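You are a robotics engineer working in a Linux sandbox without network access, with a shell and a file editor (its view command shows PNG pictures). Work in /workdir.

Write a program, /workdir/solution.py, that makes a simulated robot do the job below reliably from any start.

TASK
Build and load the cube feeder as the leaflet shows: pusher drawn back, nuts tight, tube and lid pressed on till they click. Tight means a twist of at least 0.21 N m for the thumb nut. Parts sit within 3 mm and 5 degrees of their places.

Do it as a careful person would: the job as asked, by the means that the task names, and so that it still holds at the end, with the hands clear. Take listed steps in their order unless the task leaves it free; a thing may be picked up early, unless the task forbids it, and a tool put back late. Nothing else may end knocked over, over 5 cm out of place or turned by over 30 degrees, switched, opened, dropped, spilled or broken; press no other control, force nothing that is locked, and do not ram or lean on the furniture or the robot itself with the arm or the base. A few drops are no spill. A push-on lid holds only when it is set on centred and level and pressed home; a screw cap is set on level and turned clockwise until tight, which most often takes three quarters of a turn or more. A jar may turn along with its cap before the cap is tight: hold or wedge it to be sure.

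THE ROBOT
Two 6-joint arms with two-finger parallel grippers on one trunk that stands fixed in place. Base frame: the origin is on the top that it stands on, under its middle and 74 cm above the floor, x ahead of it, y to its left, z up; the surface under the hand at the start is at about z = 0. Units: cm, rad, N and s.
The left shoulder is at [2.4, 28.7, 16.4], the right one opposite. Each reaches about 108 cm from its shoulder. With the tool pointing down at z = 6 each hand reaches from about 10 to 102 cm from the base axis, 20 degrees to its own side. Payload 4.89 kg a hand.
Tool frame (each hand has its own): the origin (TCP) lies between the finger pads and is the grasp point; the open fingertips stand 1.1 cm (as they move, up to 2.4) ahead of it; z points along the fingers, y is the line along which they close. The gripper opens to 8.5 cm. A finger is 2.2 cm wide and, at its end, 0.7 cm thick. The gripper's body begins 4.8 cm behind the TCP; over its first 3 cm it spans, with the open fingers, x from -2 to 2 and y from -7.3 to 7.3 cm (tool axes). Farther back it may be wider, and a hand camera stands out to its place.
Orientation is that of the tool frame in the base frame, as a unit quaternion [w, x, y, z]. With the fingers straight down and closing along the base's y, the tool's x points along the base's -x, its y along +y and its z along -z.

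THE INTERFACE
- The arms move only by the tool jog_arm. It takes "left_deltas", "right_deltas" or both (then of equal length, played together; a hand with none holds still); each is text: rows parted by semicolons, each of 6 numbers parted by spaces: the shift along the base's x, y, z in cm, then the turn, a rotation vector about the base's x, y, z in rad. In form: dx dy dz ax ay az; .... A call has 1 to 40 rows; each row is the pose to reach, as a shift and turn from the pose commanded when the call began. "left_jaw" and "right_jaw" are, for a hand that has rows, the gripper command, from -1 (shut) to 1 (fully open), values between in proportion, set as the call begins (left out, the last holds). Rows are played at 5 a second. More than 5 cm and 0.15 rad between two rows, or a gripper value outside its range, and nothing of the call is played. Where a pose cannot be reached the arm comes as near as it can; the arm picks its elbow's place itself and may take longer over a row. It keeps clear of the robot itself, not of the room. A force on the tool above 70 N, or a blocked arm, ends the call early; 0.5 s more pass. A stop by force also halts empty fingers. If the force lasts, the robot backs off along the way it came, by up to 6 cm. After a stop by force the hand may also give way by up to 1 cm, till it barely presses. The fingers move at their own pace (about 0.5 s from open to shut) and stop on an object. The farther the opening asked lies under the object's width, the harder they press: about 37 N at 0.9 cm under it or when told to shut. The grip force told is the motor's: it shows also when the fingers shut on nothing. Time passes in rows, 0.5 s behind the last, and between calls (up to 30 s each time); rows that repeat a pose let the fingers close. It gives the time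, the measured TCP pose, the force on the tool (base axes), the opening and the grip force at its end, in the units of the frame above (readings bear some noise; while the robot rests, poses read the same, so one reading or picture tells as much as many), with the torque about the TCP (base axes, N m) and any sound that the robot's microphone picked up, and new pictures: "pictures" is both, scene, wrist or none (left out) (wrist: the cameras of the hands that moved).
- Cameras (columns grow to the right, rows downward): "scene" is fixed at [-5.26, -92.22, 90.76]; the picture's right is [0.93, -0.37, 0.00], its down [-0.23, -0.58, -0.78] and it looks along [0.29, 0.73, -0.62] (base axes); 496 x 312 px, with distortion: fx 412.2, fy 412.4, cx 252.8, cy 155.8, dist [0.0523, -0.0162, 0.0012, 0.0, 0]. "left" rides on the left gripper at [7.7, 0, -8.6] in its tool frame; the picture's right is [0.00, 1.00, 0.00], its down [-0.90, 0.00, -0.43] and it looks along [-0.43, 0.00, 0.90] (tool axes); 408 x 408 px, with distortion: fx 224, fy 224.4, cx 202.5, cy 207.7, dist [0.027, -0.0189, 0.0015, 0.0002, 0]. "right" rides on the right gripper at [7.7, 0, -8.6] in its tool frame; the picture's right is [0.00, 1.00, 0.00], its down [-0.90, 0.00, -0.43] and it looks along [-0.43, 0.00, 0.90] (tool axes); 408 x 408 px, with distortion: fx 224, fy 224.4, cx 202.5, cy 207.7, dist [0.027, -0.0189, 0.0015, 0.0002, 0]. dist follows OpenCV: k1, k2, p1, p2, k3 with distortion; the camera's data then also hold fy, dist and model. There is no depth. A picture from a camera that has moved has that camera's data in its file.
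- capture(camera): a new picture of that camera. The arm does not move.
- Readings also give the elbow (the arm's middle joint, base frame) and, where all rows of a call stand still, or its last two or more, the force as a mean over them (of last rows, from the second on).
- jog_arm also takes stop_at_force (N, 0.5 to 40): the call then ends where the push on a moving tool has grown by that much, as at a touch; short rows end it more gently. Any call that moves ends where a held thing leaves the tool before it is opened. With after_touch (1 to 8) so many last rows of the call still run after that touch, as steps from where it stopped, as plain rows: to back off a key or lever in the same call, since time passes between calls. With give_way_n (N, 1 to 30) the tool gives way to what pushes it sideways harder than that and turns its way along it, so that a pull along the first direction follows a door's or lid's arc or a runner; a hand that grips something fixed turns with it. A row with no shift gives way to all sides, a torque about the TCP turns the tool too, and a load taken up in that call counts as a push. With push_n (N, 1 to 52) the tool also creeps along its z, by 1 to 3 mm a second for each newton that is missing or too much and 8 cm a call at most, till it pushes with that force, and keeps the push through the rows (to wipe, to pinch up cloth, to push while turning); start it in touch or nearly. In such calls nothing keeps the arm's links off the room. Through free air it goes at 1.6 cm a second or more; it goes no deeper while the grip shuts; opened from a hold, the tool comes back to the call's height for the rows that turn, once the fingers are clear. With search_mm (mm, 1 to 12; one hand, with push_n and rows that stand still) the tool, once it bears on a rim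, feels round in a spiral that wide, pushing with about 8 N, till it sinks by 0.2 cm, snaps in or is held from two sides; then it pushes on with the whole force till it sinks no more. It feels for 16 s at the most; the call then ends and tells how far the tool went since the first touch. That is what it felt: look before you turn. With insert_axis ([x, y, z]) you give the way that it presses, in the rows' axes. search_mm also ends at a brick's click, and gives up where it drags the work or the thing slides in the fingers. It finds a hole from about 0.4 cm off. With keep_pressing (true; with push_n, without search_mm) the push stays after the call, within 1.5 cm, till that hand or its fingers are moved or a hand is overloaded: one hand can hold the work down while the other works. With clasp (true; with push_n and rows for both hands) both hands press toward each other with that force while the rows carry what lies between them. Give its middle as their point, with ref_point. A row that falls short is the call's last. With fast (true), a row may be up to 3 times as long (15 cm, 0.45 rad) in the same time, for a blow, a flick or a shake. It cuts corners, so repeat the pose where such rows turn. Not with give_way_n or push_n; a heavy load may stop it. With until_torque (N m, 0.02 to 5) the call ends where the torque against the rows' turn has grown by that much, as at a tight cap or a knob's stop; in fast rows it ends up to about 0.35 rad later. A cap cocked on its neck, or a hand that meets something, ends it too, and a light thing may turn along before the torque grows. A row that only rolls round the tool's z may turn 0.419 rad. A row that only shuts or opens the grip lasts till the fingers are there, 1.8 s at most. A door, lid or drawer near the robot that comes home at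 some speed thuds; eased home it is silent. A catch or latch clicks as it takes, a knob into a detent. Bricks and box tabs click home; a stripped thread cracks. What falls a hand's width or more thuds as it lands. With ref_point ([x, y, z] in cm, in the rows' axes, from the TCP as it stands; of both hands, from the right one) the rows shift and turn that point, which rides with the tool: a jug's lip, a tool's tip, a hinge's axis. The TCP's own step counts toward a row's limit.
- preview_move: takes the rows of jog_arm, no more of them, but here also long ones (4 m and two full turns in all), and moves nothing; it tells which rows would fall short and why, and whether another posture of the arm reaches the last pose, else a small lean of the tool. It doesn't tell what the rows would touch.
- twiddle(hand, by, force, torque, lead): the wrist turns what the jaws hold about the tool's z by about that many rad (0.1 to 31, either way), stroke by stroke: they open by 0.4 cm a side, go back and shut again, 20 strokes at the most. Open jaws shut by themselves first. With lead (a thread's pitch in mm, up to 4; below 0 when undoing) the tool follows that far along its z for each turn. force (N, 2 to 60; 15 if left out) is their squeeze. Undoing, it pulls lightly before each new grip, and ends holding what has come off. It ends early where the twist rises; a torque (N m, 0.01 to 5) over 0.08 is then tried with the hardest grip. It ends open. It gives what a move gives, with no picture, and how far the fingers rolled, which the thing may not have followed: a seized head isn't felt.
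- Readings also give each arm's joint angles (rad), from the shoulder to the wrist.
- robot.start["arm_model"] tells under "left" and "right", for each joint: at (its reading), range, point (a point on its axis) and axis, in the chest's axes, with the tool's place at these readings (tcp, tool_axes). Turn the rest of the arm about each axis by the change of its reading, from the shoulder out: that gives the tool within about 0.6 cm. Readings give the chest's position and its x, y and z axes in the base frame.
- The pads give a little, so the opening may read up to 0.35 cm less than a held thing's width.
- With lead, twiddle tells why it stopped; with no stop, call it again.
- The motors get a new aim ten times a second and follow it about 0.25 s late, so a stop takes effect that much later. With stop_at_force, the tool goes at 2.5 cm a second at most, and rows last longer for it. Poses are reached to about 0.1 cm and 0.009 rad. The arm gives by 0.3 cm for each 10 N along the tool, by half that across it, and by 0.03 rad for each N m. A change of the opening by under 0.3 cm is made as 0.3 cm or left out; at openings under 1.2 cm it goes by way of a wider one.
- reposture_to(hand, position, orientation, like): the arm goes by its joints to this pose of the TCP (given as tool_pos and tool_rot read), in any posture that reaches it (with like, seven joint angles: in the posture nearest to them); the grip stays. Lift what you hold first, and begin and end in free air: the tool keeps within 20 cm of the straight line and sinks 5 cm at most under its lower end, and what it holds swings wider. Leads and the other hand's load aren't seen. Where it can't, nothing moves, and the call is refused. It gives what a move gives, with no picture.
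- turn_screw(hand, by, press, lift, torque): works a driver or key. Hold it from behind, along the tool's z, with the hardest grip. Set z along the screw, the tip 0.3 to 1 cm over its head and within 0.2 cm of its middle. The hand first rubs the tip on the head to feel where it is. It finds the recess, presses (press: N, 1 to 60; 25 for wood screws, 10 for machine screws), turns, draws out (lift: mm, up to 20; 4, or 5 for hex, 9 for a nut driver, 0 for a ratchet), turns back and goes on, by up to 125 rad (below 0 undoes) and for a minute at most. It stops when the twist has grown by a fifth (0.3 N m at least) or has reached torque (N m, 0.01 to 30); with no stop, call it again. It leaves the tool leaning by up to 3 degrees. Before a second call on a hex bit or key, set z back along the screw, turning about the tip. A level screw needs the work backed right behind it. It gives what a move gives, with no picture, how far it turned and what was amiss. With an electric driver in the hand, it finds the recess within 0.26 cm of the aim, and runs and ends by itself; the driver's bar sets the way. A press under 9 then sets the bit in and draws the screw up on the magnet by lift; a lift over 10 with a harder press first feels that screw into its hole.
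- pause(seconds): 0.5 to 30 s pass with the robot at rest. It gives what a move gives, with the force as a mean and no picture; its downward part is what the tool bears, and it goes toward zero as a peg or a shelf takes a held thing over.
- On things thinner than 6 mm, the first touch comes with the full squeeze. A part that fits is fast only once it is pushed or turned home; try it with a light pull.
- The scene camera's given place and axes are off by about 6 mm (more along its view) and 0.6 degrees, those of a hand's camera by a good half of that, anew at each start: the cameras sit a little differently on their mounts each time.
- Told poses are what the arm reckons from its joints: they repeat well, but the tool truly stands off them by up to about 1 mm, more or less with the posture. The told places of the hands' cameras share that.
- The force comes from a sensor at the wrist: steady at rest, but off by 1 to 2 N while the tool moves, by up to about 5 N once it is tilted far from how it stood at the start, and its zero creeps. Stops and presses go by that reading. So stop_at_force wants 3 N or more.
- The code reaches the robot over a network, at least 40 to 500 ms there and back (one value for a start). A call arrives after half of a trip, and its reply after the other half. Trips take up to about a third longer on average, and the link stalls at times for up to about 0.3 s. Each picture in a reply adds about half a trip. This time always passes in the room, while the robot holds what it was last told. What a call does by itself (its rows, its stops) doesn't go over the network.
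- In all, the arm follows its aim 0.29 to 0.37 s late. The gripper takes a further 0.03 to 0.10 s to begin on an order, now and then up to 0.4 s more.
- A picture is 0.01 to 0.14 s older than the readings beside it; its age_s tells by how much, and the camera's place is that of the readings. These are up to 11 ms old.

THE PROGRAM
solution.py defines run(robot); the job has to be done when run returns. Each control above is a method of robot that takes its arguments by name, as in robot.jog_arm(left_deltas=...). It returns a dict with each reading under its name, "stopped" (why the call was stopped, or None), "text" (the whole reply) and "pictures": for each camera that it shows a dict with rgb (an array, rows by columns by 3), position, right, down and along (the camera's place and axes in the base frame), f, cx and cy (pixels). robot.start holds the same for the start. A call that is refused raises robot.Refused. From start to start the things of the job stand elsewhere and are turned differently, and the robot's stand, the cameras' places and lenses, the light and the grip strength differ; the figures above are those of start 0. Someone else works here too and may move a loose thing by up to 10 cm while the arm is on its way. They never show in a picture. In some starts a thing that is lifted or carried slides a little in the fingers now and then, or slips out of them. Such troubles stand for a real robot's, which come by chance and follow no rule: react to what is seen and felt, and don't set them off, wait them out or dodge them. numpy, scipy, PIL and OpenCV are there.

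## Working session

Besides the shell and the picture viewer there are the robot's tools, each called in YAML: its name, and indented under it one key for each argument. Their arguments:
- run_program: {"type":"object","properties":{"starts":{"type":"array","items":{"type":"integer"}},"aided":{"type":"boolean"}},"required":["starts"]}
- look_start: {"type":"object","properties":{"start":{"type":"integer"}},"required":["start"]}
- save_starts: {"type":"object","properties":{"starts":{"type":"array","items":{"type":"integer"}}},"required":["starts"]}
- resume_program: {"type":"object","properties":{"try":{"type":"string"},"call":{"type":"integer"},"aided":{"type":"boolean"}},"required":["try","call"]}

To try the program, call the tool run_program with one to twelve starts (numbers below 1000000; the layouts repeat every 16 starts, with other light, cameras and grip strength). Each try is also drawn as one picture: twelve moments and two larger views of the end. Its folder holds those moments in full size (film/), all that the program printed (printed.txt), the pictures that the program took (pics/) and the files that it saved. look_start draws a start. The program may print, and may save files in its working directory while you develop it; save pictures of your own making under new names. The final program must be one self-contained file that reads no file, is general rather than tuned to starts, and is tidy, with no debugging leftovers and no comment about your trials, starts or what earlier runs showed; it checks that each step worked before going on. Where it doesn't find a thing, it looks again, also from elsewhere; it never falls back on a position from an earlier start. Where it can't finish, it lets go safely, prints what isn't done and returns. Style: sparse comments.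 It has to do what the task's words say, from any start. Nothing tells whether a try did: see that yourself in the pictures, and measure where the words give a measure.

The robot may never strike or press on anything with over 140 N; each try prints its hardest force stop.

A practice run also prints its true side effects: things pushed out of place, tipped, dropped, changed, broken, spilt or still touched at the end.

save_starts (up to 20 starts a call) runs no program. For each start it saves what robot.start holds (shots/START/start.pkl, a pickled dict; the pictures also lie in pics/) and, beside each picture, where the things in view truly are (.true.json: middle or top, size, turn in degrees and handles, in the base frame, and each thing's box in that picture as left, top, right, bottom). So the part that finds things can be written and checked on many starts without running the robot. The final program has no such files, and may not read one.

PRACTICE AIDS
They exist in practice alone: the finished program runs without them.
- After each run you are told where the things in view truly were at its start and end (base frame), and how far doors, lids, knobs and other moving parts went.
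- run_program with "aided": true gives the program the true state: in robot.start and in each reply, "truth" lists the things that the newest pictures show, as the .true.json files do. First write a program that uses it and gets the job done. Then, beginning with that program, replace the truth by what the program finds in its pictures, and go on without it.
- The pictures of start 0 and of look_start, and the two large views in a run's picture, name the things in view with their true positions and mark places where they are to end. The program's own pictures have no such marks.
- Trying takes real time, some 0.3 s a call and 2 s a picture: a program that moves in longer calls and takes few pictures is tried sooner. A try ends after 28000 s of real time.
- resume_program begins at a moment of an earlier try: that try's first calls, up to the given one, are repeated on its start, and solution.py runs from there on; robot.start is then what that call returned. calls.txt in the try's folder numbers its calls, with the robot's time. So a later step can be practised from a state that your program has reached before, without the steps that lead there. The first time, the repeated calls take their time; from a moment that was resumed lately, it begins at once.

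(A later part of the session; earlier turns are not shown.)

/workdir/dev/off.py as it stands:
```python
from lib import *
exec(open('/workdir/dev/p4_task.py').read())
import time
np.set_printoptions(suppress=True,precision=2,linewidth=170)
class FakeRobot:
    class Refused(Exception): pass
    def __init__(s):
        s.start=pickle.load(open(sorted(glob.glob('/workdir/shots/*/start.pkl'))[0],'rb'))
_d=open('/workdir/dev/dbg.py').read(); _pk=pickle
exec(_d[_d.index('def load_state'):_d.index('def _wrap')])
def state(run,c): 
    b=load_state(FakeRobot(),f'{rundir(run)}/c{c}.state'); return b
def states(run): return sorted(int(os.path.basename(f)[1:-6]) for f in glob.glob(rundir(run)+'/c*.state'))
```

run_program:
  starts: [194,195,196,197,198,199,208,209,210,211,212,213]

```text
start 194: the program ran to its end; ended at 734 s after 378 calls; force stops 0; side effects: none; picture: runs/060_start194/film.png
truly, at the start (base frame, cm): feeder base middle [28.7, -5.6, 3.8], turned 26.0 degrees; pusher middle [44.4, 22.0, 3.7], turned -37.0 degrees; bridge plate middle [26.4, 18.2, 2.1], turned 23.0 degrees; test cube middle [47.9, -30.5, 2.5], turned -106.0 degrees; test cube middle [38.4, -20.6, 2.5], turned -61.0 degrees; test cube middle [40.7, -28.7, 2.5], turned 106.0 degrees; thumb nut middle [40.7, 15.1, 2.0], turned -73.0 degrees; thumb nut middle [34.8, 12.5, 2.0], turned -64.0 degrees; cube tube middle [46.8, -8.3, 4.5], turned -3.0 degrees; tube lid middle [23.5, -19.5, 2.2], turned 138.0 degrees; feeder leaflet middle [63.0, -5.0, 13.3], turned -90.0 degrees; blue plug middle [54.2, 32.7, 0.7], turned -15.0 degrees; blue plug middle [50.8, 32.7, 0.7], turned -176.0 degrees; green plug middle [47.2, 32.7, 0.7], turned -5.0 degrees; green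 plug middle [43.8, 32.7, 0.7], turned -64.0 degrees; feeder kit board middle [37.0, -5.8, 0.6], turned -87.0 degrees
truly, at the end (base frame, cm): feeder base middle [28.7, -5.6, 3.8], turned 27.0 degrees; pusher middle [25.3, -7.4, 4.7], turned 27.0 degrees; bridge plate middle [29.7, -5.1, 5.8], turned 27.0 degrees; test cube middle [29.9, -5.2, 3.5], turned -62.0 degrees; test cube middle [29.9, -5.0, 5.9], turned -62.0 degrees; test cube middle [29.7, -5.0, 8.4], turned 118.0 degrees; thumb nut middle [31.6, -8.6, 6.4], turned -138.0 degrees; thumb nut middle [27.9, -1.5, 6.4], turned -138.0 degrees; cube tube middle [29.7, -5.1, 9.0], turned 27.0 degrees; tube lid middle [29.7, -5.1, 12.8], turned -153.0 degrees; white lead middle [38.5, 44.4, 0.2]; green lead middle [45.5, 44.4, 0.2]; red lead middle [31.5, 44.5, 0.2]; white plug middle [40.2, 32.7, 0.7], turned -5.0 degrees; white plug middle [36.8, 32.7, 0.7], turned -64.0 degrees; green plug middle [43.8, 32.7, 0.7], turned -64.0 degrees
Setback: the left arm was stopped: stopped in row 11 (left hand): the held thing left the tool; the commanded pose is now the measured one.
The feeder is built and loaded.

start 195: the program ran to its end; ended at 916 s after 418 calls; force stops 0; side effects: none; picture: runs/060_start195/film.png
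truly, at the start (base frame, cm): feeder base middle [42.0, 2.5, 3.8], turned 178.0 degrees; pusher middle [28.4, 2.4, 3.7], turned 87.0 degrees; bridge plate middle [24.0, 22.7, 1.7], turned -40.0 degrees; test cube middle [40.3, -35.8, 1.3], turned 17.0 degrees; test cube middle [51.9, -22.1, 1.3], turned 83.0 degrees; test cube middle [30.4, -32.9, 2.5], turned -43.0 degrees; thumb nut middle [38.5, 14.7, 2.0], turned -72.0 degrees; thumb nut middle [43.9, 24.2, 1.0], turned -16.0 degrees; cube tube middle [34.4, -23.4, 4.5], turned 126.0 degrees; tube lid middle [23.1, -29.1, 2.3], turned -110.0 degrees; blue plug middle [54.2, 32.7, 0.7], turned -15.0 degrees; blue plug middle [50.8, 32.7, 0.7], turned -176.0 degrees; green plug middle [47.2, 32.7, 0.7], turned -5.0 degrees; green plug middle [43.8, 32.7, 0.7], turned -64.0 degrees; feeder leaflet middle [63.0, -5.0, 13.3], turned -90.0 degrees; blue lead middle [52.5, 44.5, 0.2]
truly, at the end (base frame, cm): feeder base middle [42.0, 2.4, 3.8], turned 178.0 degrees; pusher middle [45.9, 2.2, 4.7], turned 178.0 degrees; bridge plate middle [40.8, 2.5, 5.8], turned -2.0 degrees; test cube middle [40.7, 2.7, 3.5], turned 88.0 degrees; test cube middle [40.8, 2.4, 6.0], turned 87.0 degrees; thumb nut middle [40.6, -1.5, 6.4], turned -49.0 degrees; thumb nut middle [40.9, 6.5, 6.4], turned -50.0 degrees; cube tube middle [40.8, 2.5, 9.0], turned 89.0 degrees; tube lid middle [40.8, 2.5, 12.8], turned -92.0 degrees; white lead middle [38.5, 44.4, 0.2]; green lead middle [45.5, 44.4, 0.2]; red lead middle [31.5, 44.5, 0.2]; white plug middle [40.2, 32.7, 0.7], turned -5.0 degrees; white plug middle [36.8, 32.7, 0.7], turned -64.0 degrees; green plug middle [43.8, 32.7, 0.7], turned -64.0 degrees; green t-shirt middle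 [34.0, -59.3, 2.5], its own corners (two of the hem, then the upper outer ends) [[37.8, -60.8, 0.2], [33.7, -55.9, 3.9], [31.8, -48.6, 1.8], [39.2, -69.8, 0.1]], the middle of its top edge [22.1, -54.0, 0.5], 23% lying open
Setback: the red cube lies askew before the pusher.
The feeder is built and loaded.

start 196: the program ran to its end; ended at 858 s after 406 calls; force stops 0; side effects: none; picture: runs/060_start196/film.png
truly, at the start (base frame, cm): feeder base middle [37.0, -5.0, 3.8], turned -90.0 degrees; pusher middle [45.5, 13.5, 3.7], turned -26.0 degrees; bridge plate middle [23.6, 18.6, 2.0], turned -80.0 degrees; test cube middle [21.3, -30.6, 1.3], turned 90.0 degrees; test cube middle [45.4, -24.8, 2.5], turned -40.0 degrees; test cube middle [26.3, -9.1, 2.5], turned 137.0 degrees; thumb nut middle [24.7, 5.9, 2.0], turned 166.0 degrees; thumb nut middle [33.7, 23.8, 1.3], turned 4.0 degrees; cube tube middle [49.1, -6.9, 4.5], turned -69.0 degrees; tube lid middle [50.8, -32.6, 2.1], turned -151.0 degrees; feeder leaflet middle [63.3, -6.4, 13.3], turned -91.0 degrees; blue plug middle [54.2, 32.7, 0.7], turned -15.0 degrees; blue plug middle [50.8, 32.7, 0.7], turned -176.0 degrees; green plug middle [47.2, 32.7, 0.7], turned -5.0 degrees; green plug middle [43.8, 32.7, 0.7], turned -64.0 degrees; white plug middle [40.2, 32.7, 0.7], turned -5.0 degrees
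truly, at the end (base frame, cm): feeder base middle [36.9, -4.8, 3.8], turned -90.0 degrees; pusher middle [36.9, -1.0, 4.7], turned -90.0 degrees; bridge plate middle [36.9, -6.0, 5.8], turned -90.0 degrees; test cube middle [36.9, -6.0, 3.5], turned 90.0 degrees; test cube middle [36.8, -6.1, 6.0], turned -1.0 degrees; test cube middle [36.8, -6.0, 8.4], turned 92.0 degrees; thumb nut middle [40.9, -6.0, 6.4], turned 106.0 degrees; thumb nut middle [32.9, -6.0, 6.4], turned -44.0 degrees; cube tube middle [36.9, -6.0, 9.0], turned -90.0 degrees; tube lid middle [36.9, -6.0, 12.8], turned -180.0 degrees; white lead middle [38.5, 44.4, 0.2]; green lead middle [45.5, 44.4, 0.2]; red lead middle [31.5, 44.5, 0.2]; white plug middle [40.2, 32.7, 0.7], turned -5.0 degrees; white plug middle [36.8, 32.7, 0.7], turned -64.0 degrees; green plug middle [43.8, 32.7, 0.7], turned -64.0 degrees
Setback: the red cube lies askew before the pusher.
The feeder is built and loaded.

start 197: the program ran to its end; ended at 776 s after 378 calls; force stops 0; side effects: none; picture: runs/060_start197/film.png
truly, at the start (base frame, cm): feeder base middle [37.0, -15.0, 3.8], turned -90.0 degrees; pusher middle [39.6, 7.2, 3.7], turned -127.0 degrees; bridge plate middle [30.2, 16.1, 0.9], turned 96.0 degrees; test cube middle [31.9, -42.8, 2.5], turned -92.0 degrees; test cube middle [48.2, -11.5, 2.5], turned -63.0 degrees; test cube middle [44.0, -42.1, 2.5], turned 25.0 degrees; thumb nut middle [25.9, -4.8, 2.0], turned 16.0 degrees; thumb nut middle [22.2, 7.2, 1.5], turned 94.0 degrees; cube tube middle [46.8, -2.8, 4.5], turned -85.0 degrees; tube lid middle [50.1, -42.0, 2.2], turned 100.0 degrees; feeder leaflet middle [63.0, -14.2, 13.3], turned -91.0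 degrees; blue plug middle [54.2, 22.7, 0.7], turned -15.0 degrees; blue plug middle [50.8, 22.7, 0.7], turned -176.0 degrees; green plug middle [47.2, 22.7, 0.7], turned -5.0 degrees; blue lead middle [52.5, 34.5, 0.2]; green plug middle [43.7, 22.7, 0.7], turned -64.0 degrees
truly, at the end (base frame, cm): feeder base middle [37.0, -14.8, 3.8], turned -90.0 degrees; pusher middle [37.0, -11.0, 4.7], turned -91.0 degrees; bridge plate middle [36.9, -16.0, 5.8], turned 89.0 degrees; test cube middle [36.9, -16.1, 3.5], turned -89.0 degrees; test cube middle [37.0, -15.9, 6.0], turned 1.0 degrees; test cube middle [36.9, -16.1, 8.4], turned 1.0 degrees; thumb nut middle [41.0, -16.0, 6.4], turned -41.0 degrees; thumb nut middle [33.0, -15.9, 6.4], turned 57.0 degrees; cube tube middle [36.9, -16.0, 9.0], turned -90.0 degrees; tube lid middle [36.9, -16.0, 12.8], turned 90.0 degrees; green t-shirt middle [34.0, -69.3, 2.5], its own corners (two of the hem, then the upper outer ends) [[37.8, -70.8, 0.2], [33.8, -65.9, 3.9], [31.8, -58.6, 1.8], [39.2, -79.8, 0.1]], the middle of its top edge [22.1, -64.0, 0.5], 23% lying open; feeder kit board middle [37.0, -15.0, 0.6], turned -90.0 degrees; feeder leaflet middle [63.0, -14.2, 13.3], turned -91.0 degrees
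Setback: the left arm was stopped: stopped in row 3 (left hand): the held thing left the tool; the commanded pose is now the measured one.
The feeder is built and loaded.

start 198: the program ran to its end; ended at 718 s after 344 calls; force stops 0; side effects: none; picture: runs/060_start198/film.png
truly, at the start (base frame, cm): feeder base middle [32.9, 1.0, 3.8], turned 5.0 degrees; pusher middle [33.7, 28.5, 3.3], turned 94.0 degrees; bridge plate middle [23.9, 23.3, 2.1], turned 99.0 degrees; test cube middle [28.9, -28.3, 2.5], turned -95.0 degrees; test cube middle [44.7, -20.8, 2.5], turned -63.0 degrees; test cube middle [27.8, -22.2, 2.5], turned -162.0 degrees; thumb nut middle [34.6, 11.1, 2.0], turned -107.0 degrees; thumb nut middle [18.3, 4.0, 1.4], turned -103.0 degrees; cube tube middle [29.5, -10.4, 4.5], turned -91.0 degrees; tube lid middle [21.2, -12.2, 2.5], turned -19.0 degrees; feeder leaflet middle [58.0, 0.0, 13.3], turned -90.0 degrees; blue plug middle [49.2, 37.7, 0.7], turned -15.0 degrees; blue plug middle [45.8, 37.7, 0.7], turned -176.0 degrees; feeder kit board middle [32.2, -1.6, 0.6], turned -90.0 degrees; green plug middle [42.2, 37.7, 0.7], turned -5.0 degrees; green plug middle [38.8, 37.7, 0.7], turned -64.0 degrees
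truly, at the end (base frame, cm): feeder base middle [33.0, 1.0, 3.8], turned 5.0 degrees; pusher middle [29.1, 0.7, 4.7], turned 5.0 degrees; bridge plate middle [34.1, 1.2, 5.8], turned 5.0 degrees; test cube middle [34.1, 1.2, 5.9], turned -88.0 degrees; test cube middle [34.1, 1.2, 8.4], turned -179.0 degrees; thumb nut middle [33.8, 5.1, 6.4], turned 111.0 degrees; thumb nut middle [34.5, -2.8, 6.4], turned -102.0 degrees; cube tube middle [34.1, 1.2, 9.0], turned -85.0 degrees; tube lid middle [34.1, 1.2, 12.8], turned 4.0 degrees; green plug middle [38.8, 37.7, 0.7], turned -64.0 degrees; green plug middle [42.2, 37.7, 0.7], turned -5.0 degrees; green lead middle [40.5, 49.4, 0.2]; white plug middle [35.2, 37.7, 0.7], turned -5.0 degrees; blue plug middle [45.8, 37.7, 0.7], turned -176.0 degrees; white lead middle [33.5, 49.4, 0.2]; white plug middle [31.8, 37.7, 0.7], turned -64.0 degrees
The feeder is built and loaded.

start 199: the program ran to its end; ended at 935 s after 409 calls; force stops 0; side effects: none; picture: runs/060_start199/film.png
truly, at the start (base frame, cm): feeder base middle [42.4, -5.4, 3.8], turned -5.0 degrees; pusher middle [42.4, 21.8, 3.7], turned 83.0 degrees; bridge plate middle [23.5, 1.5, 2.0], turned 175.0 degrees; test cube middle [22.1, -30.2, 1.3], turned -3.0 degrees; test cube middle [34.8, -22.6, 2.5], turned 73.0 degrees; test cube middle [28.3, -11.6, 2.5], turned -170.0 degrees; thumb nut middle [27.7, 25.5, 0.8], turned 50.0 degrees; thumb nut middle [36.2, 26.4, 0.8], turned -37.0 degrees; cube tube middle [47.2, -17.4, 4.5], turned -42.0 degrees; tube lid middle [43.7, -31.8, 2.5], turned -146.0 degrees; feeder leaflet middle [62.7, -5.4, 13.3], turned -90.0 degrees; blue plug middle [54.2, 32.7,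 0.7], turned -15.0 degrees; blue plug middle [50.8, 32.7, 0.7], turned -176.0 degrees; green t-shirt middle [34.0, -59.3, 2.5], its own corners (two of the hem, then the upper outer ends) [[37.8, -60.8, 0.2], [33.8, -55.9, 3.9], [31.8, -48.6, 1.8], [39.2, -69.8, 0.1]], the middle of its top edge [22.1, -54.0, 0.5], 23% lying open; green plug middle [47.2, 32.7, 0.7], turned -5.0 degrees; green plug middle [43.7, 32.7, 0.7], turned -64.0 degrees
truly, at the end (base frame, cm): feeder base middle [42.4, -5.4, 3.8], turned -5.0 degrees; pusher middle [38.5, -5.1, 4.7], turned -5.0 degrees; bridge plate middle [43.5, -5.5, 5.8], turned 175.0 degrees; test cube middle [43.6, -5.5, 3.5], turned -5.0 degrees; test cube middle [43.4, -5.6, 6.0], turned 83.0 degrees; test cube middle [43.6, -5.6, 8.4], turned 85.0 degrees; thumb nut middle [43.2, -9.5, 6.4], turned 101.0 degrees; thumb nut middle [43.9, -1.5, 6.4], turned -21.0 degrees; cube tube middle [43.5, -5.5, 9.0], turned -5.0 degrees; tube lid middle [43.5, -5.5, 12.8], turned 175.0 degrees; white lead middle [38.5, 44.5, 0.2]; green lead middle [45.5, 44.5, 0.2]; red lead middle [31.5, 44.5, 0.2]; white plug middle [40.2, 32.7, 0.7], turned -5.0 degrees; white plug middle [36.7, 32.7, 0.7], turned -64.0 degrees; green plug middle [43.7, 32.7, 0.7], turned -64.0 degrees
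Setback: the red cube lies askew before the pusher.
Setback: the red cube had shifted toward the outlet.
The feeder is built and loaded.

start 208: the program ran to its end; ended at 685 s after 346 calls; force stops 0; side effects: none; picture: runs/060_start208/film.png
truly, at the start (base frame, cm): feeder base middle [37.6, -0.9, 3.8], turned -92.0 degrees; pusher middle [35.8, 15.9, 3.7], turned 96.0 degrees; bridge plate middle [26.9, 4.2, 2.1], turned -175.0 degrees; test cube middle [53.2, -26.0, 1.3], turned 178.0 degrees; test cube middle [45.4, -21.3, 2.5], turned 41.0 degrees; test cube middle [24.8, -16.1, 2.5], turned 78.0 degrees; thumb nut middle [27.4, 15.7, 2.0], turned -2.0 degrees; thumb nut middle [26.8, 22.3, 2.0], turned 45.0 degrees; cube tube middle [48.9, -3.5, 4.5], turned -125.0 degrees; tube lid middle [30.5, -26.4, 2.5], turned -29.0 degrees; blue plug middle [54.2, 37.7, 0.7], turned -15.0 degrees; feeder leaflet middle [63.1, 2.7, 13.3], turned -90.0 degrees; blue plug middle [50.7, 37.7, 0.7], turned -176.0 degrees; green plug middle [47.2, 37.7, 0.7], turned -5.0 degrees; green plug middle [43.7, 37.7, 0.7], turned -64.0 degrees; white plug middle [40.2, 37.7, 0.7], turned -5.0 degrees
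truly, at the end (base frame, cm): feeder base middle [37.5, -0.9, 3.8], turned -93.0 degrees; pusher middle [37.7, 3.0, 4.7], turned -92.0 degrees; bridge plate middle [37.4, -2.0, 5.8], turned -93.0 degrees; test cube middle [37.5, -2.0, 6.0], turned -2.0 degrees; test cube middle [37.4, -2.0, 8.4], turned 88.0 degrees; thumb nut middle [33.5, -1.9, 6.4], turned -44.0 degrees; thumb nut middle [41.5, -2.3, 6.4], turned 11.0 degrees; cube tube middle [37.4, -2.0, 9.0], turned -91.0 degrees; tube lid middle [37.4, -2.0, 12.8], turned -1.0 degrees; white plug middle [40.2, 37.7, 0.7], turned -5.0 degrees; green t-shirt middle [34.0, -54.3, 2.5], its own corners (two of the hem, then the upper outer ends) [[37.8, -55.8, 0.2], [33.8, -50.9, 3.9], [31.8, -43.6, 1.8], [39.2, -64.8, 0.1]], the middle of its top edge [22.1, -49.0, 0.5], 23% lying open; white plug middle [36.7, 37.7, 0.7], turned -64.0 degrees; green plug middle [43.7, 37.7, 0.7], turned -64.0 degrees; white lead middle [38.5, 49.5, 0.2]; green lead middle [45.5, 49.5, 0.2]; red plug middle [33.2, 37.7, 0.7], turned -4.0 degrees
Setback: the tube did not go in.
The feeder is built and loaded.

start 209: the program ran to its end; ended at 796 s after 365 calls; force stops 0; side effects: none; picture: runs/060_start209/film.png
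truly, at the start (base frame, cm): feeder base middle [37.0, -10.0, 3.8], turned -90.0 degrees; pusher middle [28.8, 9.8, 3.7], turned 129.0 degrees; bridge plate middle [29.8, 20.3, 1.8], turned 139.0 degrees; test cube middle [30.4, -22.2, 2.5], turned -120.0 degrees; test cube middle [44.0, -21.6, 2.5], turned 99.0 degrees; test cube middle [32.6, -28.6, 2.5], turned -6.0 degrees; thumb nut middle [24.7, -3.0, 2.0], turned -82.0 degrees; thumb nut middle [45.7, -7.7, 2.0], turned 11.0 degrees; cube tube middle [47.4, -15.7, 4.5], turned 27.0 degrees; tube lid middle [51.1, -36.2, 2.1], turned 14.0 degrees; feeder leaflet middle [63.0, -10.0, 13.3], turned -90.0 degrees; blue plug middle [54.2, 27.7, 0.7], turned -15.0 degrees; blue plug middle [50.8, 27.7, 0.7], turned -176.0 degrees; green plug middle [47.2, 27.7, 0.7], turned -5.0 degrees; green t-shirt middle [34.0, -64.3, 2.5], its own corners (two of the hem, then the upper outer ends) [[37.8, -65.8, 0.2], [33.8, -60.9, 3.9], [31.8, -53.6, 1.8], [39.2, -74.8, 0.1]], the middle of its top edge [22.1, -59.0, 0.5], 23% lying open; green plug middle [43.7, 27.7, 0.7], turned -64.0 degrees
truly, at the end (base frame, cm): feeder base middle [36.9, -9.8, 3.8], turned -90.0 degrees; pusher middle [36.9, -6.0, 4.7], turned -90.0 degrees; bridge plate middle [36.8, -11.0, 5.8], turned 90.0 degrees; test cube middle [36.8, -11.1, 3.5], turned 180.0 degrees; test cube middle [36.8, -10.9, 6.0], turned 1.0 degrees; test cube middle [36.9, -10.9, 8.4], turned -1.0 degrees; thumb nut middle [40.9, -11.0, 6.4], turned -139.0 degrees; thumb nut middle [32.9, -11.0, 6.4], turned -48.0 degrees; cube tube middle [36.8, -11.0, 9.0], turned -1.0 degrees; tube lid middle [36.8, -11.0, 12.8], turned -1.0 degrees; white lead middle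 [38.5, 39.5, 0.2]; green lead middle [45.5, 39.5, 0.2]; red lead middle [31.5, 39.5, 0.2]; blue lead middle [52.5, 39.5, 0.2]; white plug middle [40.2, 27.7, 0.7], turned -5.0 degrees; white plug middle [36.7, 27.7, 0.7], turned -64.0 degrees
Setback: the red cube had shifted toward the outlet.
The feeder is built and loaded.

start 210: the program ran to its end; ended at 710 s after 342 calls; force stops 0; side effects: none; picture: runs/060_start210/film.png
truly, at the start (base frame, cm): feeder base middle [28.7, -5.6, 3.8], turned 26.0 degrees; pusher middle [44.4, 22.0, 3.7], turned -37.0 degrees; bridge plate middle [26.4, 18.2, 2.1], turned 23.0 degrees; test cube middle [47.9, -30.5, 2.5], turned -106.0 degrees; test cube middle [38.4, -20.6, 2.5], turned -61.0 degrees; test cube middle [40.7, -28.7, 2.5], turned 106.0 degrees; thumb nut middle [40.7, 15.1, 2.0], turned -73.0 degrees; thumb nut middle [34.8, 12.5, 2.0], turned -64.0 degrees; cube tube middle [46.8, -8.3, 4.5], turned -3.0 degrees; tube lid middle [23.5, -19.5, 2.2], turned 138.0 degrees; feeder leaflet middle [63.0, -5.0, 13.3], turned -90.0 degrees; blue plug middle [54.2, 32.7, 0.7], turned -15.0 degrees; blue plug middle [50.8, 32.7, 0.7], turned -176.0 degrees; green plug middle [47.2, 32.7, 0.7], turned -5.0 degrees; green plug middle [43.8, 32.7, 0.7], turned -64.0 degrees; white plug middle [40.2, 32.7, 0.7], turned -5.0 degrees
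truly, at the end (base frame, cm): feeder base middle [28.7, -5.6, 3.8], turned 27.0 degrees; pusher middle [25.3, -7.4, 4.7], turned 27.0 degrees; bridge plate middle [29.8, -5.1, 5.8], turned 26.0 degrees; test cube middle [29.9, -5.1, 3.5], turned -64.0 degrees; test cube middle [29.9, -5.1, 5.9], turned -64.0 degrees; test cube middle [29.8, -5.2, 8.4], turned 116.0 degrees; thumb nut middle [31.6, -8.7, 6.4], turned -142.0 degrees; thumb nut middle [28.0, -1.5, 6.4], turned -134.0 degrees; cube tube middle [29.8, -5.1, 9.0], turned 26.0 degrees; tube lid middle [29.8, -5.1, 12.8], turned -154.0 degrees; white lead middle [38.5, 44.4, 0.2]; green lead middle [45.5, 44.4, 0.2]; red lead middle [31.5, 44.5, 0.2]; white plug middle [40.2, 32.7, 0.7], turned -5.0 degrees; white plug middle [36.8, 32.7, 0.7], turned -64.0 degrees; green plug middle [43.8, 32.7, 0.7], turned -64.0 degrees
The feeder is built and loaded.

start 211: the program ran to its end; ended at 851 s after 428 calls; force stops 0; side effects: none; picture: runs/060_start211/film.png
truly, at the start (base frame, cm): feeder base middle [42.0, 2.5, 3.8], turned 178.0 degrees; pusher middle [28.4, 2.4, 3.7], turned 87.0 degrees; test cube middle [40.3, -35.8, 1.3], turned 17.0 degrees; test cube middle [51.9, -22.1, 1.3], turned 83.0 degrees; test cube middle [30.4, -32.9, 2.5], turned -43.0 degrees; thumb nut middle [38.5, 14.7, 2.0], turned -72.0 degrees; thumb nut middle [43.9, 24.2, 1.0], turned -16.0 degrees; cube tube middle [34.4, -23.4, 4.5], turned 126.0 degrees; tube lid middle [23.1, -29.1, 2.3], turned -110.0 degrees; blue plug middle [54.2, 32.7, 0.7], turned -15.0 degrees; blue plug middle [50.8, 32.7, 0.7], turned -176.0 degrees; green plug middle [47.2, 32.7, 0.7], turned -5.0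 degrees; green plug middle [43.8, 32.7, 0.7], turned -64.0 degrees; feeder leaflet middle [63.0, -5.0, 13.3], turned -90.0 degrees; blue lead middle [52.5, 44.5, 0.2]; white plug middle [40.2, 32.7, 0.7], turned -5.0 degrees
truly, at the end (base frame, cm): feeder base middle [41.9, 2.6, 3.8], turned 178.0 degrees; pusher middle [45.8, 2.5, 4.7], turned 178.0 degrees; bridge plate middle [40.7, 2.7, 5.8], turned -2.0 degrees; test cube middle [40.6, 2.8, 6.0], turned 88.0 degrees; test cube middle [40.6, 2.6, 8.4], turned -1.0 degrees; thumb nut middle [40.8, 6.7, 6.4], turned -77.0 degrees; thumb nut middle [40.5, -1.3, 6.4], turned -47.0 degrees; cube tube middle [40.7, 2.7, 9.0], turned 89.0 degrees; tube lid middle [40.7, 2.7, 12.8], turned -91.0 degrees; white lead middle [38.5, 44.4, 0.2]; green lead middle [45.5, 44.4, 0.2]; red lead middle [31.5, 44.5, 0.2]; white plug middle [40.2, 32.7, 0.7], turned -5.0 degrees; white plug middle [36.8, 32.7, 0.7], turned -64.0 degrees; green plug middle [43.8, 32.7, 0.7], turned -64.0 degrees; green t-shirt middle [34.0, -59.3, 2.5], its own corners (two of the hem, then the upper outer ends) [[37.8, -60.8, 0.2], [33.7, -55.9, 3.9], [31.8, -48.6, 1.8], [39.2, -69.8, 0.1]], the middle of its top edge [22.1, -54.0, 0.5], 23% lying open
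The feeder is built and loaded.

start 212: the program ran to its end; ended at 857 s after 400 calls; force stops 0; side effects: none; picture: runs/060_start212/film.png
truly, at the start (base frame, cm): feeder base middle [37.0, -5.0, 3.8], turned -90.0 degrees; pusher middle [45.5, 13.5, 3.7], turned -26.0 degrees; bridge plate middle [23.6, 18.6, 2.0], turned -80.0 degrees; test cube middle [21.3, -30.6, 1.3], turned 90.0 degrees; test cube middle [45.4, -24.8, 2.5], turned -40.0 degrees; test cube middle [26.3, -9.1, 2.5], turned 137.0 degrees; thumb nut middle [24.7, 5.9, 2.0], turned 166.0 degrees; thumb nut middle [33.7, 23.8, 1.3], turned 4.0 degrees; cube tube middle [49.1, -6.9, 4.5], turned -69.0 degrees; tube lid middle [50.8, -32.6, 2.1], turned -151.0 degrees; feeder leaflet middle [63.3, -6.4, 13.3], turned -91.0 degrees; blue plug middle [54.2, 32.7, 0.7], turned -15.0 degrees; blue plug middle [50.8, 32.7, 0.7], turned -176.0 degrees; green plug middle [47.2, 32.7, 0.7], turned -5.0 degrees; green plug middle [43.8, 32.7, 0.7], turned -64.0 degrees; feeder kit board middle [37.0, -5.0, 0.6], turned -90.0 degrees
truly, at the end (base frame, cm): feeder base middle [37.0, -5.0, 3.8], turned -90.0 degrees; pusher middle [37.0, -1.1, 4.7], turned -90.0 degrees; bridge plate middle [37.0, -6.2, 5.8], turned -90.0 degrees; test cube middle [37.0, -6.0, 6.0], turned 0.0 degrees; test cube middle [37.0, -6.0, 8.4], turned 90.0 degrees; thumb nut middle [41.0, -6.2, 6.4], turned 107.0 degrees; thumb nut middle [33.0, -6.2, 6.4], turned -44.0 degrees; cube tube middle [37.0, -6.2, 9.0], turned -90.0 degrees; tube lid middle [37.0, -6.2, 12.8], turned -180.0 degrees; green lead middle [45.5, 44.4, 0.2]; white plug middle [40.2, 32.7, 0.7], turned -5.0 degrees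; white plug middle [36.8, 32.7, 0.7], turned -64.0 degrees; green plug middle [43.8, 32.7, 0.7], turned -64.0 degrees; green t-shirt middle [34.0, -59.3, 2.5], its own corners (two of the hem, then the upper outer ends) [[37.8, -60.8, 0.2], [33.7, -55.9, 3.9], [31.8, -48.6, 1.8], [39.2, -69.8, 0.1]], the middle of its top edge [22.1, -54.0, 0.5], 23% lying open; red plug middle [33.2, 32.7, 0.7], turned -4.0 degrees; blue lead middle [52.5, 44.5, 0.2]
The feeder is built and loaded.

start 213: the program ran to its end; ended at 770 s after 363 calls; force stops 0; side effects: none; picture: runs/060_start213/film.png
truly, at the start (base frame, cm): feeder base middle [37.0, -15.0, 3.8], turned -90.0 degrees; pusher middle [39.6, 7.2, 3.7], turned -127.0 degrees; bridge plate middle [30.2, 16.1, 0.9], turned 96.0 degrees; test cube middle [31.9, -42.8, 2.5], turned -92.0 degrees; test cube middle [48.2, -11.5, 2.5], turned -63.0 degrees; test cube middle [44.0, -42.1, 2.5], turned 25.0 degrees; thumb nut middle [25.9, -4.8, 2.0], turned 16.0 degrees; thumb nut middle [22.2, 7.2, 1.5], turned 94.0 degrees; cube tube middle [46.8, -2.8, 4.5], turned -85.0 degrees; tube lid middle [50.1, -42.0, 2.2], turned 100.0 degrees; feeder leaflet middle [63.0, -14.2, 13.3], turned -91.0 degrees; blue plug middle [54.2, 22.7, 0.7], turned -15.0 degrees; blue plug middle [50.8, 22.7, 0.7], turned -176.0 degrees; green plug middle [47.2, 22.7, 0.7], turned -5.0 degrees; green plug middle [43.8, 22.7, 0.7], turned -64.0 degrees; feeder kit board middle [37.0, -15.0, 0.6], turned -90.0 degrees
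truly, at the end (base frame, cm): feeder base middle [37.0, -15.0, 3.8], turned -90.0 degrees; pusher middle [36.9, -11.1, 4.7], turned -90.0 degrees; bridge plate middle [36.9, -16.2, 5.8], turned 90.0 degrees; test cube middle [36.9, -16.2, 3.5], turned -90.0 degrees; test cube middle [37.0, -16.3, 6.0], turned -1.0 degrees; test cube middle [36.8, -16.1, 8.4], turned 0.0 degrees; thumb nut middle [40.9, -16.2, 6.4], turned -48.0 degrees; thumb nut middle [32.9, -16.1, 6.4], turned 103.0 degrees; cube tube middle [36.9, -16.2, 9.0], turned -90.0 degrees; tube lid middle [36.9, -16.2, 12.8], turned 90.0 degrees; white lead middle [38.5, 34.4, 0.2]; green lead middle [45.5, 34.4, 0.2]; red lead middle [31.5, 34.5, 0.2]; blue lead middle [52.5, 34.5, 0.2]; yellow lead middle [24.5, 34.4, 0.2]; white plug middle [40.2, 22.7, 0.7], turned -5.0 degrees
Setback: the red cube had shifted toward the outlet.
The feeder is built and loaded.
```

```bash
cd /workdir/dev; cat t19.py; echo ------; cat t22.py; echo -----; cat last.py; ls ../runs/060_start198 ../runs/060_start198/pics | head -100; tail -30 ../runs/060_start198/calls.txt | cut -c1-160
```

```text
from t8 import *
def cal(run,guess,side):
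    eye=Eye(); ns=[n for n in numbers(run,side) if n>0]
    vs=[pv(run,n,eye,side) for n in ns[:7]]
    T=align(BASE,guess,vs[2:3],(12,8,5,4,3,2,1.5),(3,3,0.3,0.01,0.01,1))
    T=calibrate(eye,BASE,placed(T,(*T[:2,3],BOARD_TOP)),vs[2:7],0.02)
    print('cal',[round(support(BASE,T,[v]),2) for v in vs[2:7]],T[:3,3],np.degrees(turn_between(np.eye(4),T)),np.degrees(tilt_of(T)))
    return eye,T
def check(run,g0,g1,groups):
    eyes={}
    for side in ('left','right'): eyes[side],B=cal(run,pose((*g0[:2],BOARD_TOP),(0,0,np.radians(g0[2]))),side)
    B=placed(rot_z(np.radians(g1[2]-g0[2]))@B,(*g1[:2],B[2,3])); ims=[]
    for side,ns in groups:
        vs=[pv(run,n,eyes[side],side) for n in ns]
        B2=align(BASE,B,vs,(6,4,3,2,1.5,1.2),FLAT,blockers=assembly(B)[1:])
        print(ns,B2[:3,3],round(np.degrees(yaw_of(B2)),1),round(support(BASE,B2,vs,blockers=assembly(B2)[1:]),2))
        home=B2@pose((CHUTE_X,0,FLOOR))
        if len(ns)==2: cube_misfit(vs,home,assembly(B2)); v=vs[0]; c=v.project(apply(B2,(1.2,0,3.5)))[0].astype(int)
        else: print(foot_misfit(vs[0],home)); v=vs[0]; c=v.project(apply(B2,(2.45,0,1)))[0].astype(int)
        c=np.clip(c,36,372)
        im=cv2.resize(v.rgb[c[1]-36:c[1]+36,c[0]-36:c[0]+36],None,fx=4,fy=4,interpolation=cv2.INTER_CUBIC)
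        ims.append((255*(im/255.)**0.6).astype(np.uint8))
    save(ims,4)
------
from t19 import *
check('054_start160',(37.6,-0.9,-92),(37.4,-0.8,-93),[('right',(288,290)),('right',(320,)),('right',(352,))])
import shutil; shutil.copy('/workdir/m.png','/workdir/m1.png')
check('054_start166',(32.9,1.0,5),(32.9,1.1,5),[('right',(349,351)),('right',(379,)),('right',(406,))])
a,b=cv2.imread('/workdir/m1.png'),cv2.imread('/workdir/m.png'); cv2.imwrite('/workdir/m.png',np.vstack([a,b]))
-----
import glob,numpy as np,cv2,sys
n=int(sys.argv[1]); rows=[]; S=1400//n
for run in sys.argv[2:]:
    fs=[f for f in sorted(glob.glob(f'/workdir/runs/{run}/pics/*.png')) if 'scene' not in f][-n:]
    ims=[]
    for f in fs:
        im=cv2.resize(cv2.imread(f),(S,S),interpolation=cv2.INTER_AREA); cv2.putText(im,run[-3:]+' '+f.split('/')[-1][:5],(3,14),0,0.5,(0,0,255),1); ims.append(im)
    rows.append(np.hstack(ims))
cv2.imwrite('/workdir/m.png',np.vstack(rows))
../runs/060_start198:
calls.txt
film
film.png
pics
printed.txt
solution.py

../runs/060_start198/pics:
000_left.json
000_left.png
000_right.json
000_right.png
000_scene.json
000_scene.png
004_left.json
004_left.png
006_left.json
006_left.png
010_right.json
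010_right.png
013_right.json
013_right.png
016_right.json
016_right.png
018_right.json
018_right.png
021_right.json
021_right.png
024_right.json
024_right.png
026_right.json
026_right.png
030_left.json
030_left.png
033_left.json
033_left.png
036_left.json
036_left.png
039_left.json
039_left.png
041_left.json
041_left.png
044_left.json
044_left.png
046_left.json
046_left.png
049_left.json
049_left.png
052_left.json
052_left.png
059_left.json
059_left.png
065_left.json
065_left.png
068_left.json
068_left.png
071_left.json
071_left.png
078_left.json
078_left.png
088_left.json
088_left.png
090_left.json
090_left.png
092_left.json
092_left.png
094_left.json
094_left.png
097_left.json
097_left.png
099_left.json
099_left.png
106_left.json
106_left.png
120_left.json
120_left.png
122_left.json
122_left.png
125_left.json
125_left.png
127_left.json
127_left.png
129_left.json
129_left.png
132_left.json
132_left.png
138_left.json
138_left.png
171_left.json
171_left.png
173_left.json
173_left.png
175_left.json
175_left.png
178_left.json
178_left.png
180_left.json
180_left.png
182_left.json
315 664.5 s jog_arm
316 664.6 s capture
317 667.6 s jog_arm
318 667.8 s capture
319 669.7 s jog_arm
320 669.9 s capture
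321 677.3 s jog_arm
322 677.4 s capture
323 680.1 s jog_arm
324 681.5 s jog_arm
325 682.9 s jog_arm
326 684.3 s jog_arm
327 687.8 s jog_arm
328 687.9 s capture
329 689.4 s jog_arm
330 690.5 s jog_arm
331 692.6 s jog_arm
332 695.0 s jog_arm
333 695.9 s jog_arm
334 697.8 s jog_arm
335 699.2 s jog_arm
336 701.2 s jog_arm
337 701.4 s capture
338 703.4 s jog_arm
339 703.5 s capture
340 707.6 s jog_arm
341 707.8 s capture
342 710.0 s jog_arm
343 710.1 s capture
344 718.1 s jog_arm
```

View /workdir/runs/060_start198/film.png

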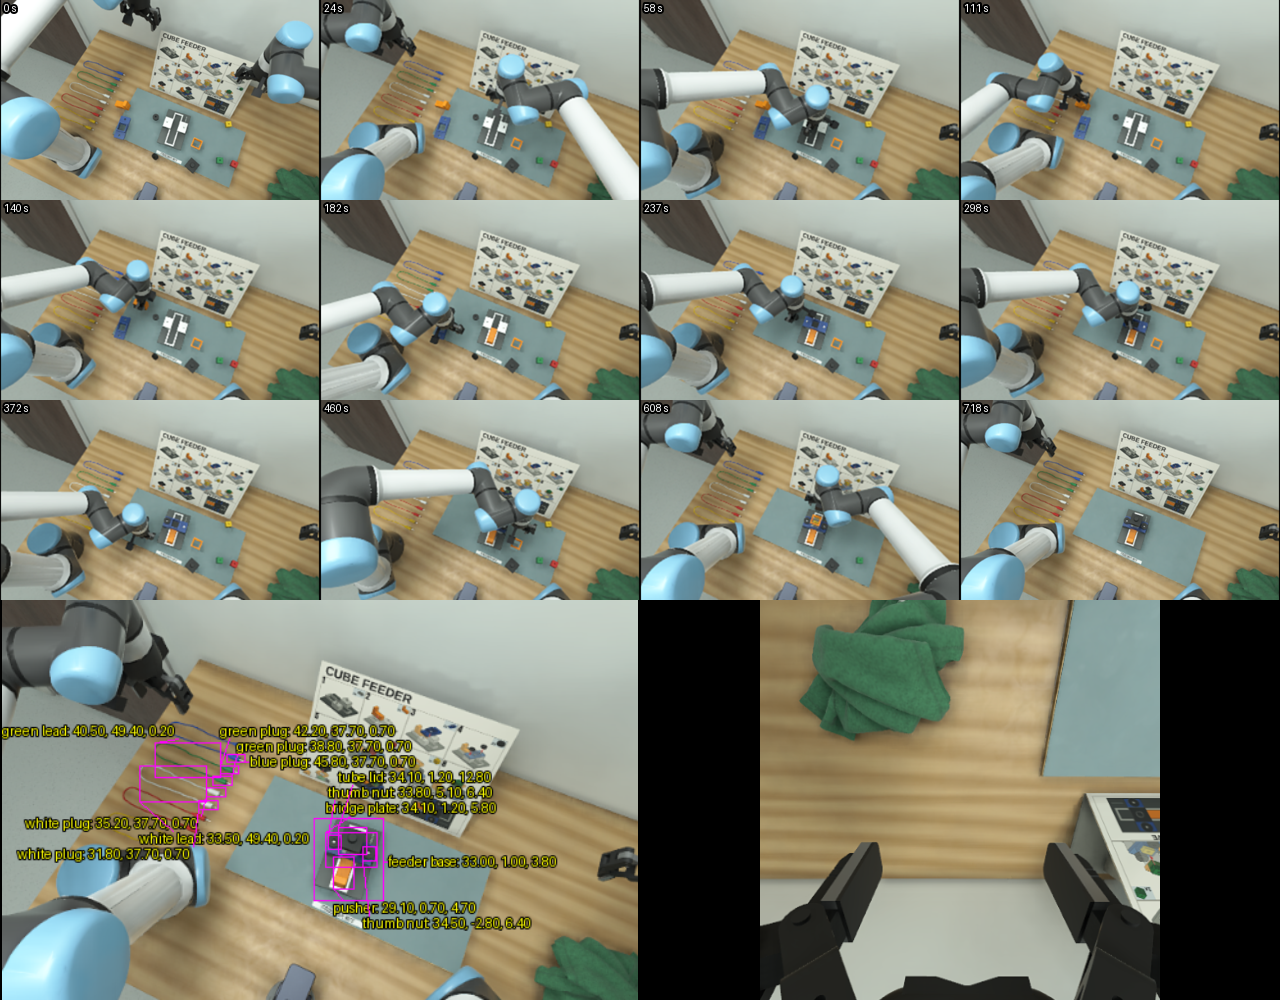

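```bash
cd /workdir/dev; cat t8.py | head -40; grep -n "def cube_misfit" -A48 p2_vision.py; grep -n "def foot_misfit" -A40 p2_vision.py
```

```text
from off import *
import json
def pv(run,n,eye,side='right'):
    f=f'/workdir/runs/{run}/pics/{n:03d}_{side}.json'
    d=json.load(open(f)); d['rgb']=cv2.imread(f[:-5]+'.png')[...,::-1].copy()
    u,_,vt=np.linalg.svd(np.array([d['right'],d['down'],d['along']],float).T)
    cam=pose(d['position']); cam[:3,:3]=u@vt
    v=View(d,cam@inv(CAMERA),8.5,eye); v.rgb=d['rgb']; v.n=n; return v
def numbers(run,side='right'):
    return sorted(int(os.path.basename(f)[:3]) for f in glob.glob(f'/workdir/runs/{run}/pics/*_{side}.json'))
def calibrated(run,guess):
    eye=Eye(); ns=[n for n in numbers(run) if n>0]
    vs=[pv(run,n,eye) for n in ns[:7]]
    T=align(BASE,guess,vs[2:3],(12,8,5,4,3,2,1.5),(3,3,0.3,0.01,0.01,1))
    T=calibrate(eye,BASE,placed(T,(*T[:2,3],BOARD_TOP)),vs[2:7],0.02)
    print('cal',[round(support(BASE,T,[v]),2) for v in vs[2:7]],T[:3,3],np.degrees(yaw_of(T)))
    return eye,T
def assembly(B):
    c=B@pose((CHUTE_X,0,0))
    return [(BASE,B),(PUSHER,B@pose((PUSHER_BACK,0,FLOOR))),(BRIDGE,c@pose((0,0,BLOCK_TOP))),(NUT,c@pose((0,4,DECK))),(NUT,c@pose((0,-4,DECK))),(TUBE,c@pose((0,0,DECK)))]
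if __name__=='__main__':
    run='045_start117'
    eye,B=calibrated(run,pose((36.9,-14.9,BOARD_TOP),(0,0,-PI/2)))
    ims=[]
    for ns in ((331,333),(364,),(392,),(366,),(310,)):
        vs=[pv(run,n,eye) for n in ns]
        B2=align(BASE,B,vs,(6,4,3,2,1.5,1.2),FLAT,blockers=assembly(B)[1:])
        print(ns,B2[:3,3],round(support(BASE,B2,vs,blockers=assembly(B2)[1:]),2))
        home=B2@pose((CHUTE_X,0,FLOOR))
        if len(ns)==2: print(cube_misfit(vs,home,assembly(B2)))
        else:
            v=vs[0]; xs=np.linspace(1.5,4.5,301); ys=np.linspace(-1.6,1.6,321); X,Y=np.meshgrid(xs,ys)
            im=cv2.remap(v.rgb,v.project(apply(B2,np.c_[X.ravel(),Y.ravel(),np.full(X.size,FLOOR)])).reshape(321,301,2).astype(np.float32),None,cv2.INTER_CUBIC)
            im=(255*(im/255.)**0.5).astype(np.uint8)
            for x in (2.45,2.75): im[::6,int((x-1.5)*100)]=(0,255,255)
            ims.append(im)
    save(ims,4)
438:def cube_misfit(views, T, blockers):
439-    """How far ahead of T, aside and turned a cube lies, by its upper face; far ahead if its dimple is hidden."""
440-    spots = np.array(list(itertools.product(np.arange(-0.4, 1.1, 0.02), np.arange(-0.3, 0.31, 0.02), [0])))
441-    found = []
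442-    for view in views:
443-        circles = [apply(T, spots[:, None] + circle(0, 0, r, CUBE_SIZE)) for r in (0.46, 0.27)]
444-        uvs = [view.project(X.reshape(-1, 3)).reshape(len(spots), -1, 2).astype(np.float32) for X in circles]
445-        ring, core = (cv2.remap(view.image.mean(2), uv, None, cv2.INTER_LINEAR) for uv in uvs)
446-        contrast = np.sort(ring)[:, :4].mean(1) / core.mean(1)
447-        found.append((contrast.max(), spots[contrast.argmax()]))
448-    best = max(contrast for contrast, _ in found)
449-    if best < 1.3:
450-        return 1.7, 0.0, 0.0
451-    dimple = np.mean([spot for contrast, spot in found if contrast > 0.8 * best], 0)
452-    spread = (0.02, 0.02, 0.02, 1e-3, 1e-3, 0.2)
453-    fit = align(CUBE, T @ pose(dimple), views, (2.5, 2, 1.5, 1.2, 1.2), spread, blockers=blockers)
454-    note("misfit", round(best, 2), dimple[:2].round(2), round(np.degrees(yaw_of(inv(T) @ fit)), 1))
455-    return dimple[0], dimple[1], yaw_of(inv(T) @ fit)
456-
457-
458-def foot_misfit(view, T):
459-    """How far ahead of T and turned the red cube lies, by the foot of its front face; far back if that is hidden."""
460-    xs, ys = np.arange(-1.0, 2.0, 0.02), np.arange(-0.9, 0.91, 0.1)
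461-    floor = np.array([(CUBE_SIZE / 2 + x, y, 0) for y in ys for x in xs])
462-    uv = view.project(apply(T, floor)).reshape(len(ys), -1, 2).astype(np.float32)
463-    red, green, _ = cv2.split(cv2.remap(view.image, uv, None, cv2.INTER_LINEAR))
464-    redness = red - green * np.median(red[:, -20:] / np.maximum(green[:, -20:], 1))
465-    profile = redness.mean(0)
466-    if profile.max() < 8:
467-        return -0.4, 0.0
468-    start = max(np.flatnonzero(profile > profile.max() / 2)[-1] - 10, 0)
469-    feet = xs[start] + 0.02 * redness[:, start:start + 20].sum(1) / profile.max()
470-    slope, ahead = np.polyfit(ys, feet, 1) + (0, 0.07)  # the edge is rounded
471-    note("foot", round(ahead, 2), round(np.degrees(-slope), 1), profile.max().round())
472-    return ahead, -slope
473-
474-
475-def calibrate(eye, shape, T, views, height_spread):
476-    """Fits the camera's mount and lens scale along with the pose of a thing seen from several sides."""
477-    anchor = T
478-    spread = np.r_[3, 3, height_spread, 0.01, 0.01, 1, 0.5, 0.5, 0.7, 0.01, 0.01, 0.01, 0.003]
479-    for reach in (18, 12, 8, 5, 4, 3, 2, 1.5, 1.2, 1.2):
480-        pivot, rows = apply(T, shape.middle), []
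481-        for view in views:
482-            X, offset, weight, slope, radial = measure(view, shape, T, reach)
483-            if reach > 6:
484-                offset = visible_edges(view, shape, T, (), False)[2] @ best_shift(view, shape, T, reach)
485-                weight = np.full(len(X), 0.1)
486-            own_slope, Y = slope @ view.camera[:3, :3], apply(inv(view.camera), X)
458:def foot_misfit(view, T):
459-    """How far ahead of T and turned the red cube lies, by the foot of its front face; far back if that is hidden."""
460-    xs, ys = np.arange(-1.0, 2.0, 0.02), np.arange(-0.9, 0.91, 0.1)
461-    floor = np.array([(CUBE_SIZE / 2 + x, y, 0) for y in ys for x in xs])
462-    uv = view.project(apply(T, floor)).reshape(len(ys), -1, 2).astype(np.float32)
463-    red, green, _ = cv2.split(cv2.remap(view.image, uv, None, cv2.INTER_LINEAR))
464-    redness = red - green * np.median(red[:, -20:] / np.maximum(green[:, -20:], 1))
465-    profile = redness.mean(0)
466-    if profile.max() < 8:
467-        return -0.4, 0.0
468-    start = max(np.flatnonzero(profile > profile.max() / 2)[-1] - 10, 0)
469-    feet = xs[start] + 0.02 * redness[:, start:start + 20].sum(1) / profile.max()
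470-    slope, ahead = np.polyfit(ys, feet, 1) + (0, 0.07)  # the edge is rounded
471-    note("foot", round(ahead, 2), round(np.degrees(-slope), 1), profile.max().round())
472-    return ahead, -slope
473-
474-
475-def calibrate(eye, shape, T, views, height_spread):
476-    """Fits the camera's mount and lens scale along with the pose of a thing seen from several sides."""
477-    anchor = T
478-    spread = np.r_[3, 3, height_spread, 0.01, 0.01, 1, 0.5, 0.5, 0.7, 0.01, 0.01, 0.01, 0.003]
479-    for reach in (18, 12, 8, 5, 4, 3, 2, 1.5, 1.2, 1.2):
480-        pivot, rows = apply(T, shape.middle), []
481-        for view in views:
482-            X, offset, weight, slope, radial = measure(view, shape, T, reach)
483-            if reach > 6:
484-                offset = visible_edges(view, shape, T, (), False)[2] @ best_shift(view, shape, T, reach)
485-                weight = np.full(len(X), 0.1)
486-            own_slope, Y = slope @ view.camera[:3, :3], apply(inv(view.camera), X)
487-            rows.append((np.c_[slope, np.cross(X - pivot, slope), -own_slope, -np.cross(Y, own_slope), radial],
488-                         offset, 0.1 * weight))
489-        pull = np.r_[apply(anchor, shape.middle) - pivot, turn_between(T, anchor),
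490-                     -eye.mount[:3, 3], turn_between(eye.mount, np.eye(4)), 1 - eye.zoom]
491-        step = robust_step(*map(np.concatenate, zip(*rows)), reach, np.diag(1 / spread ** 2), pull)
492-        T = nudged(T, pivot, step)
493-        eye.mount = eye.mount @ pose(step[6:9], step[9:12])
494-        eye.zoom += step[12]
495-    return T
496-
497-
498-# ---------------------------------------------------------------- maps of the bench
```

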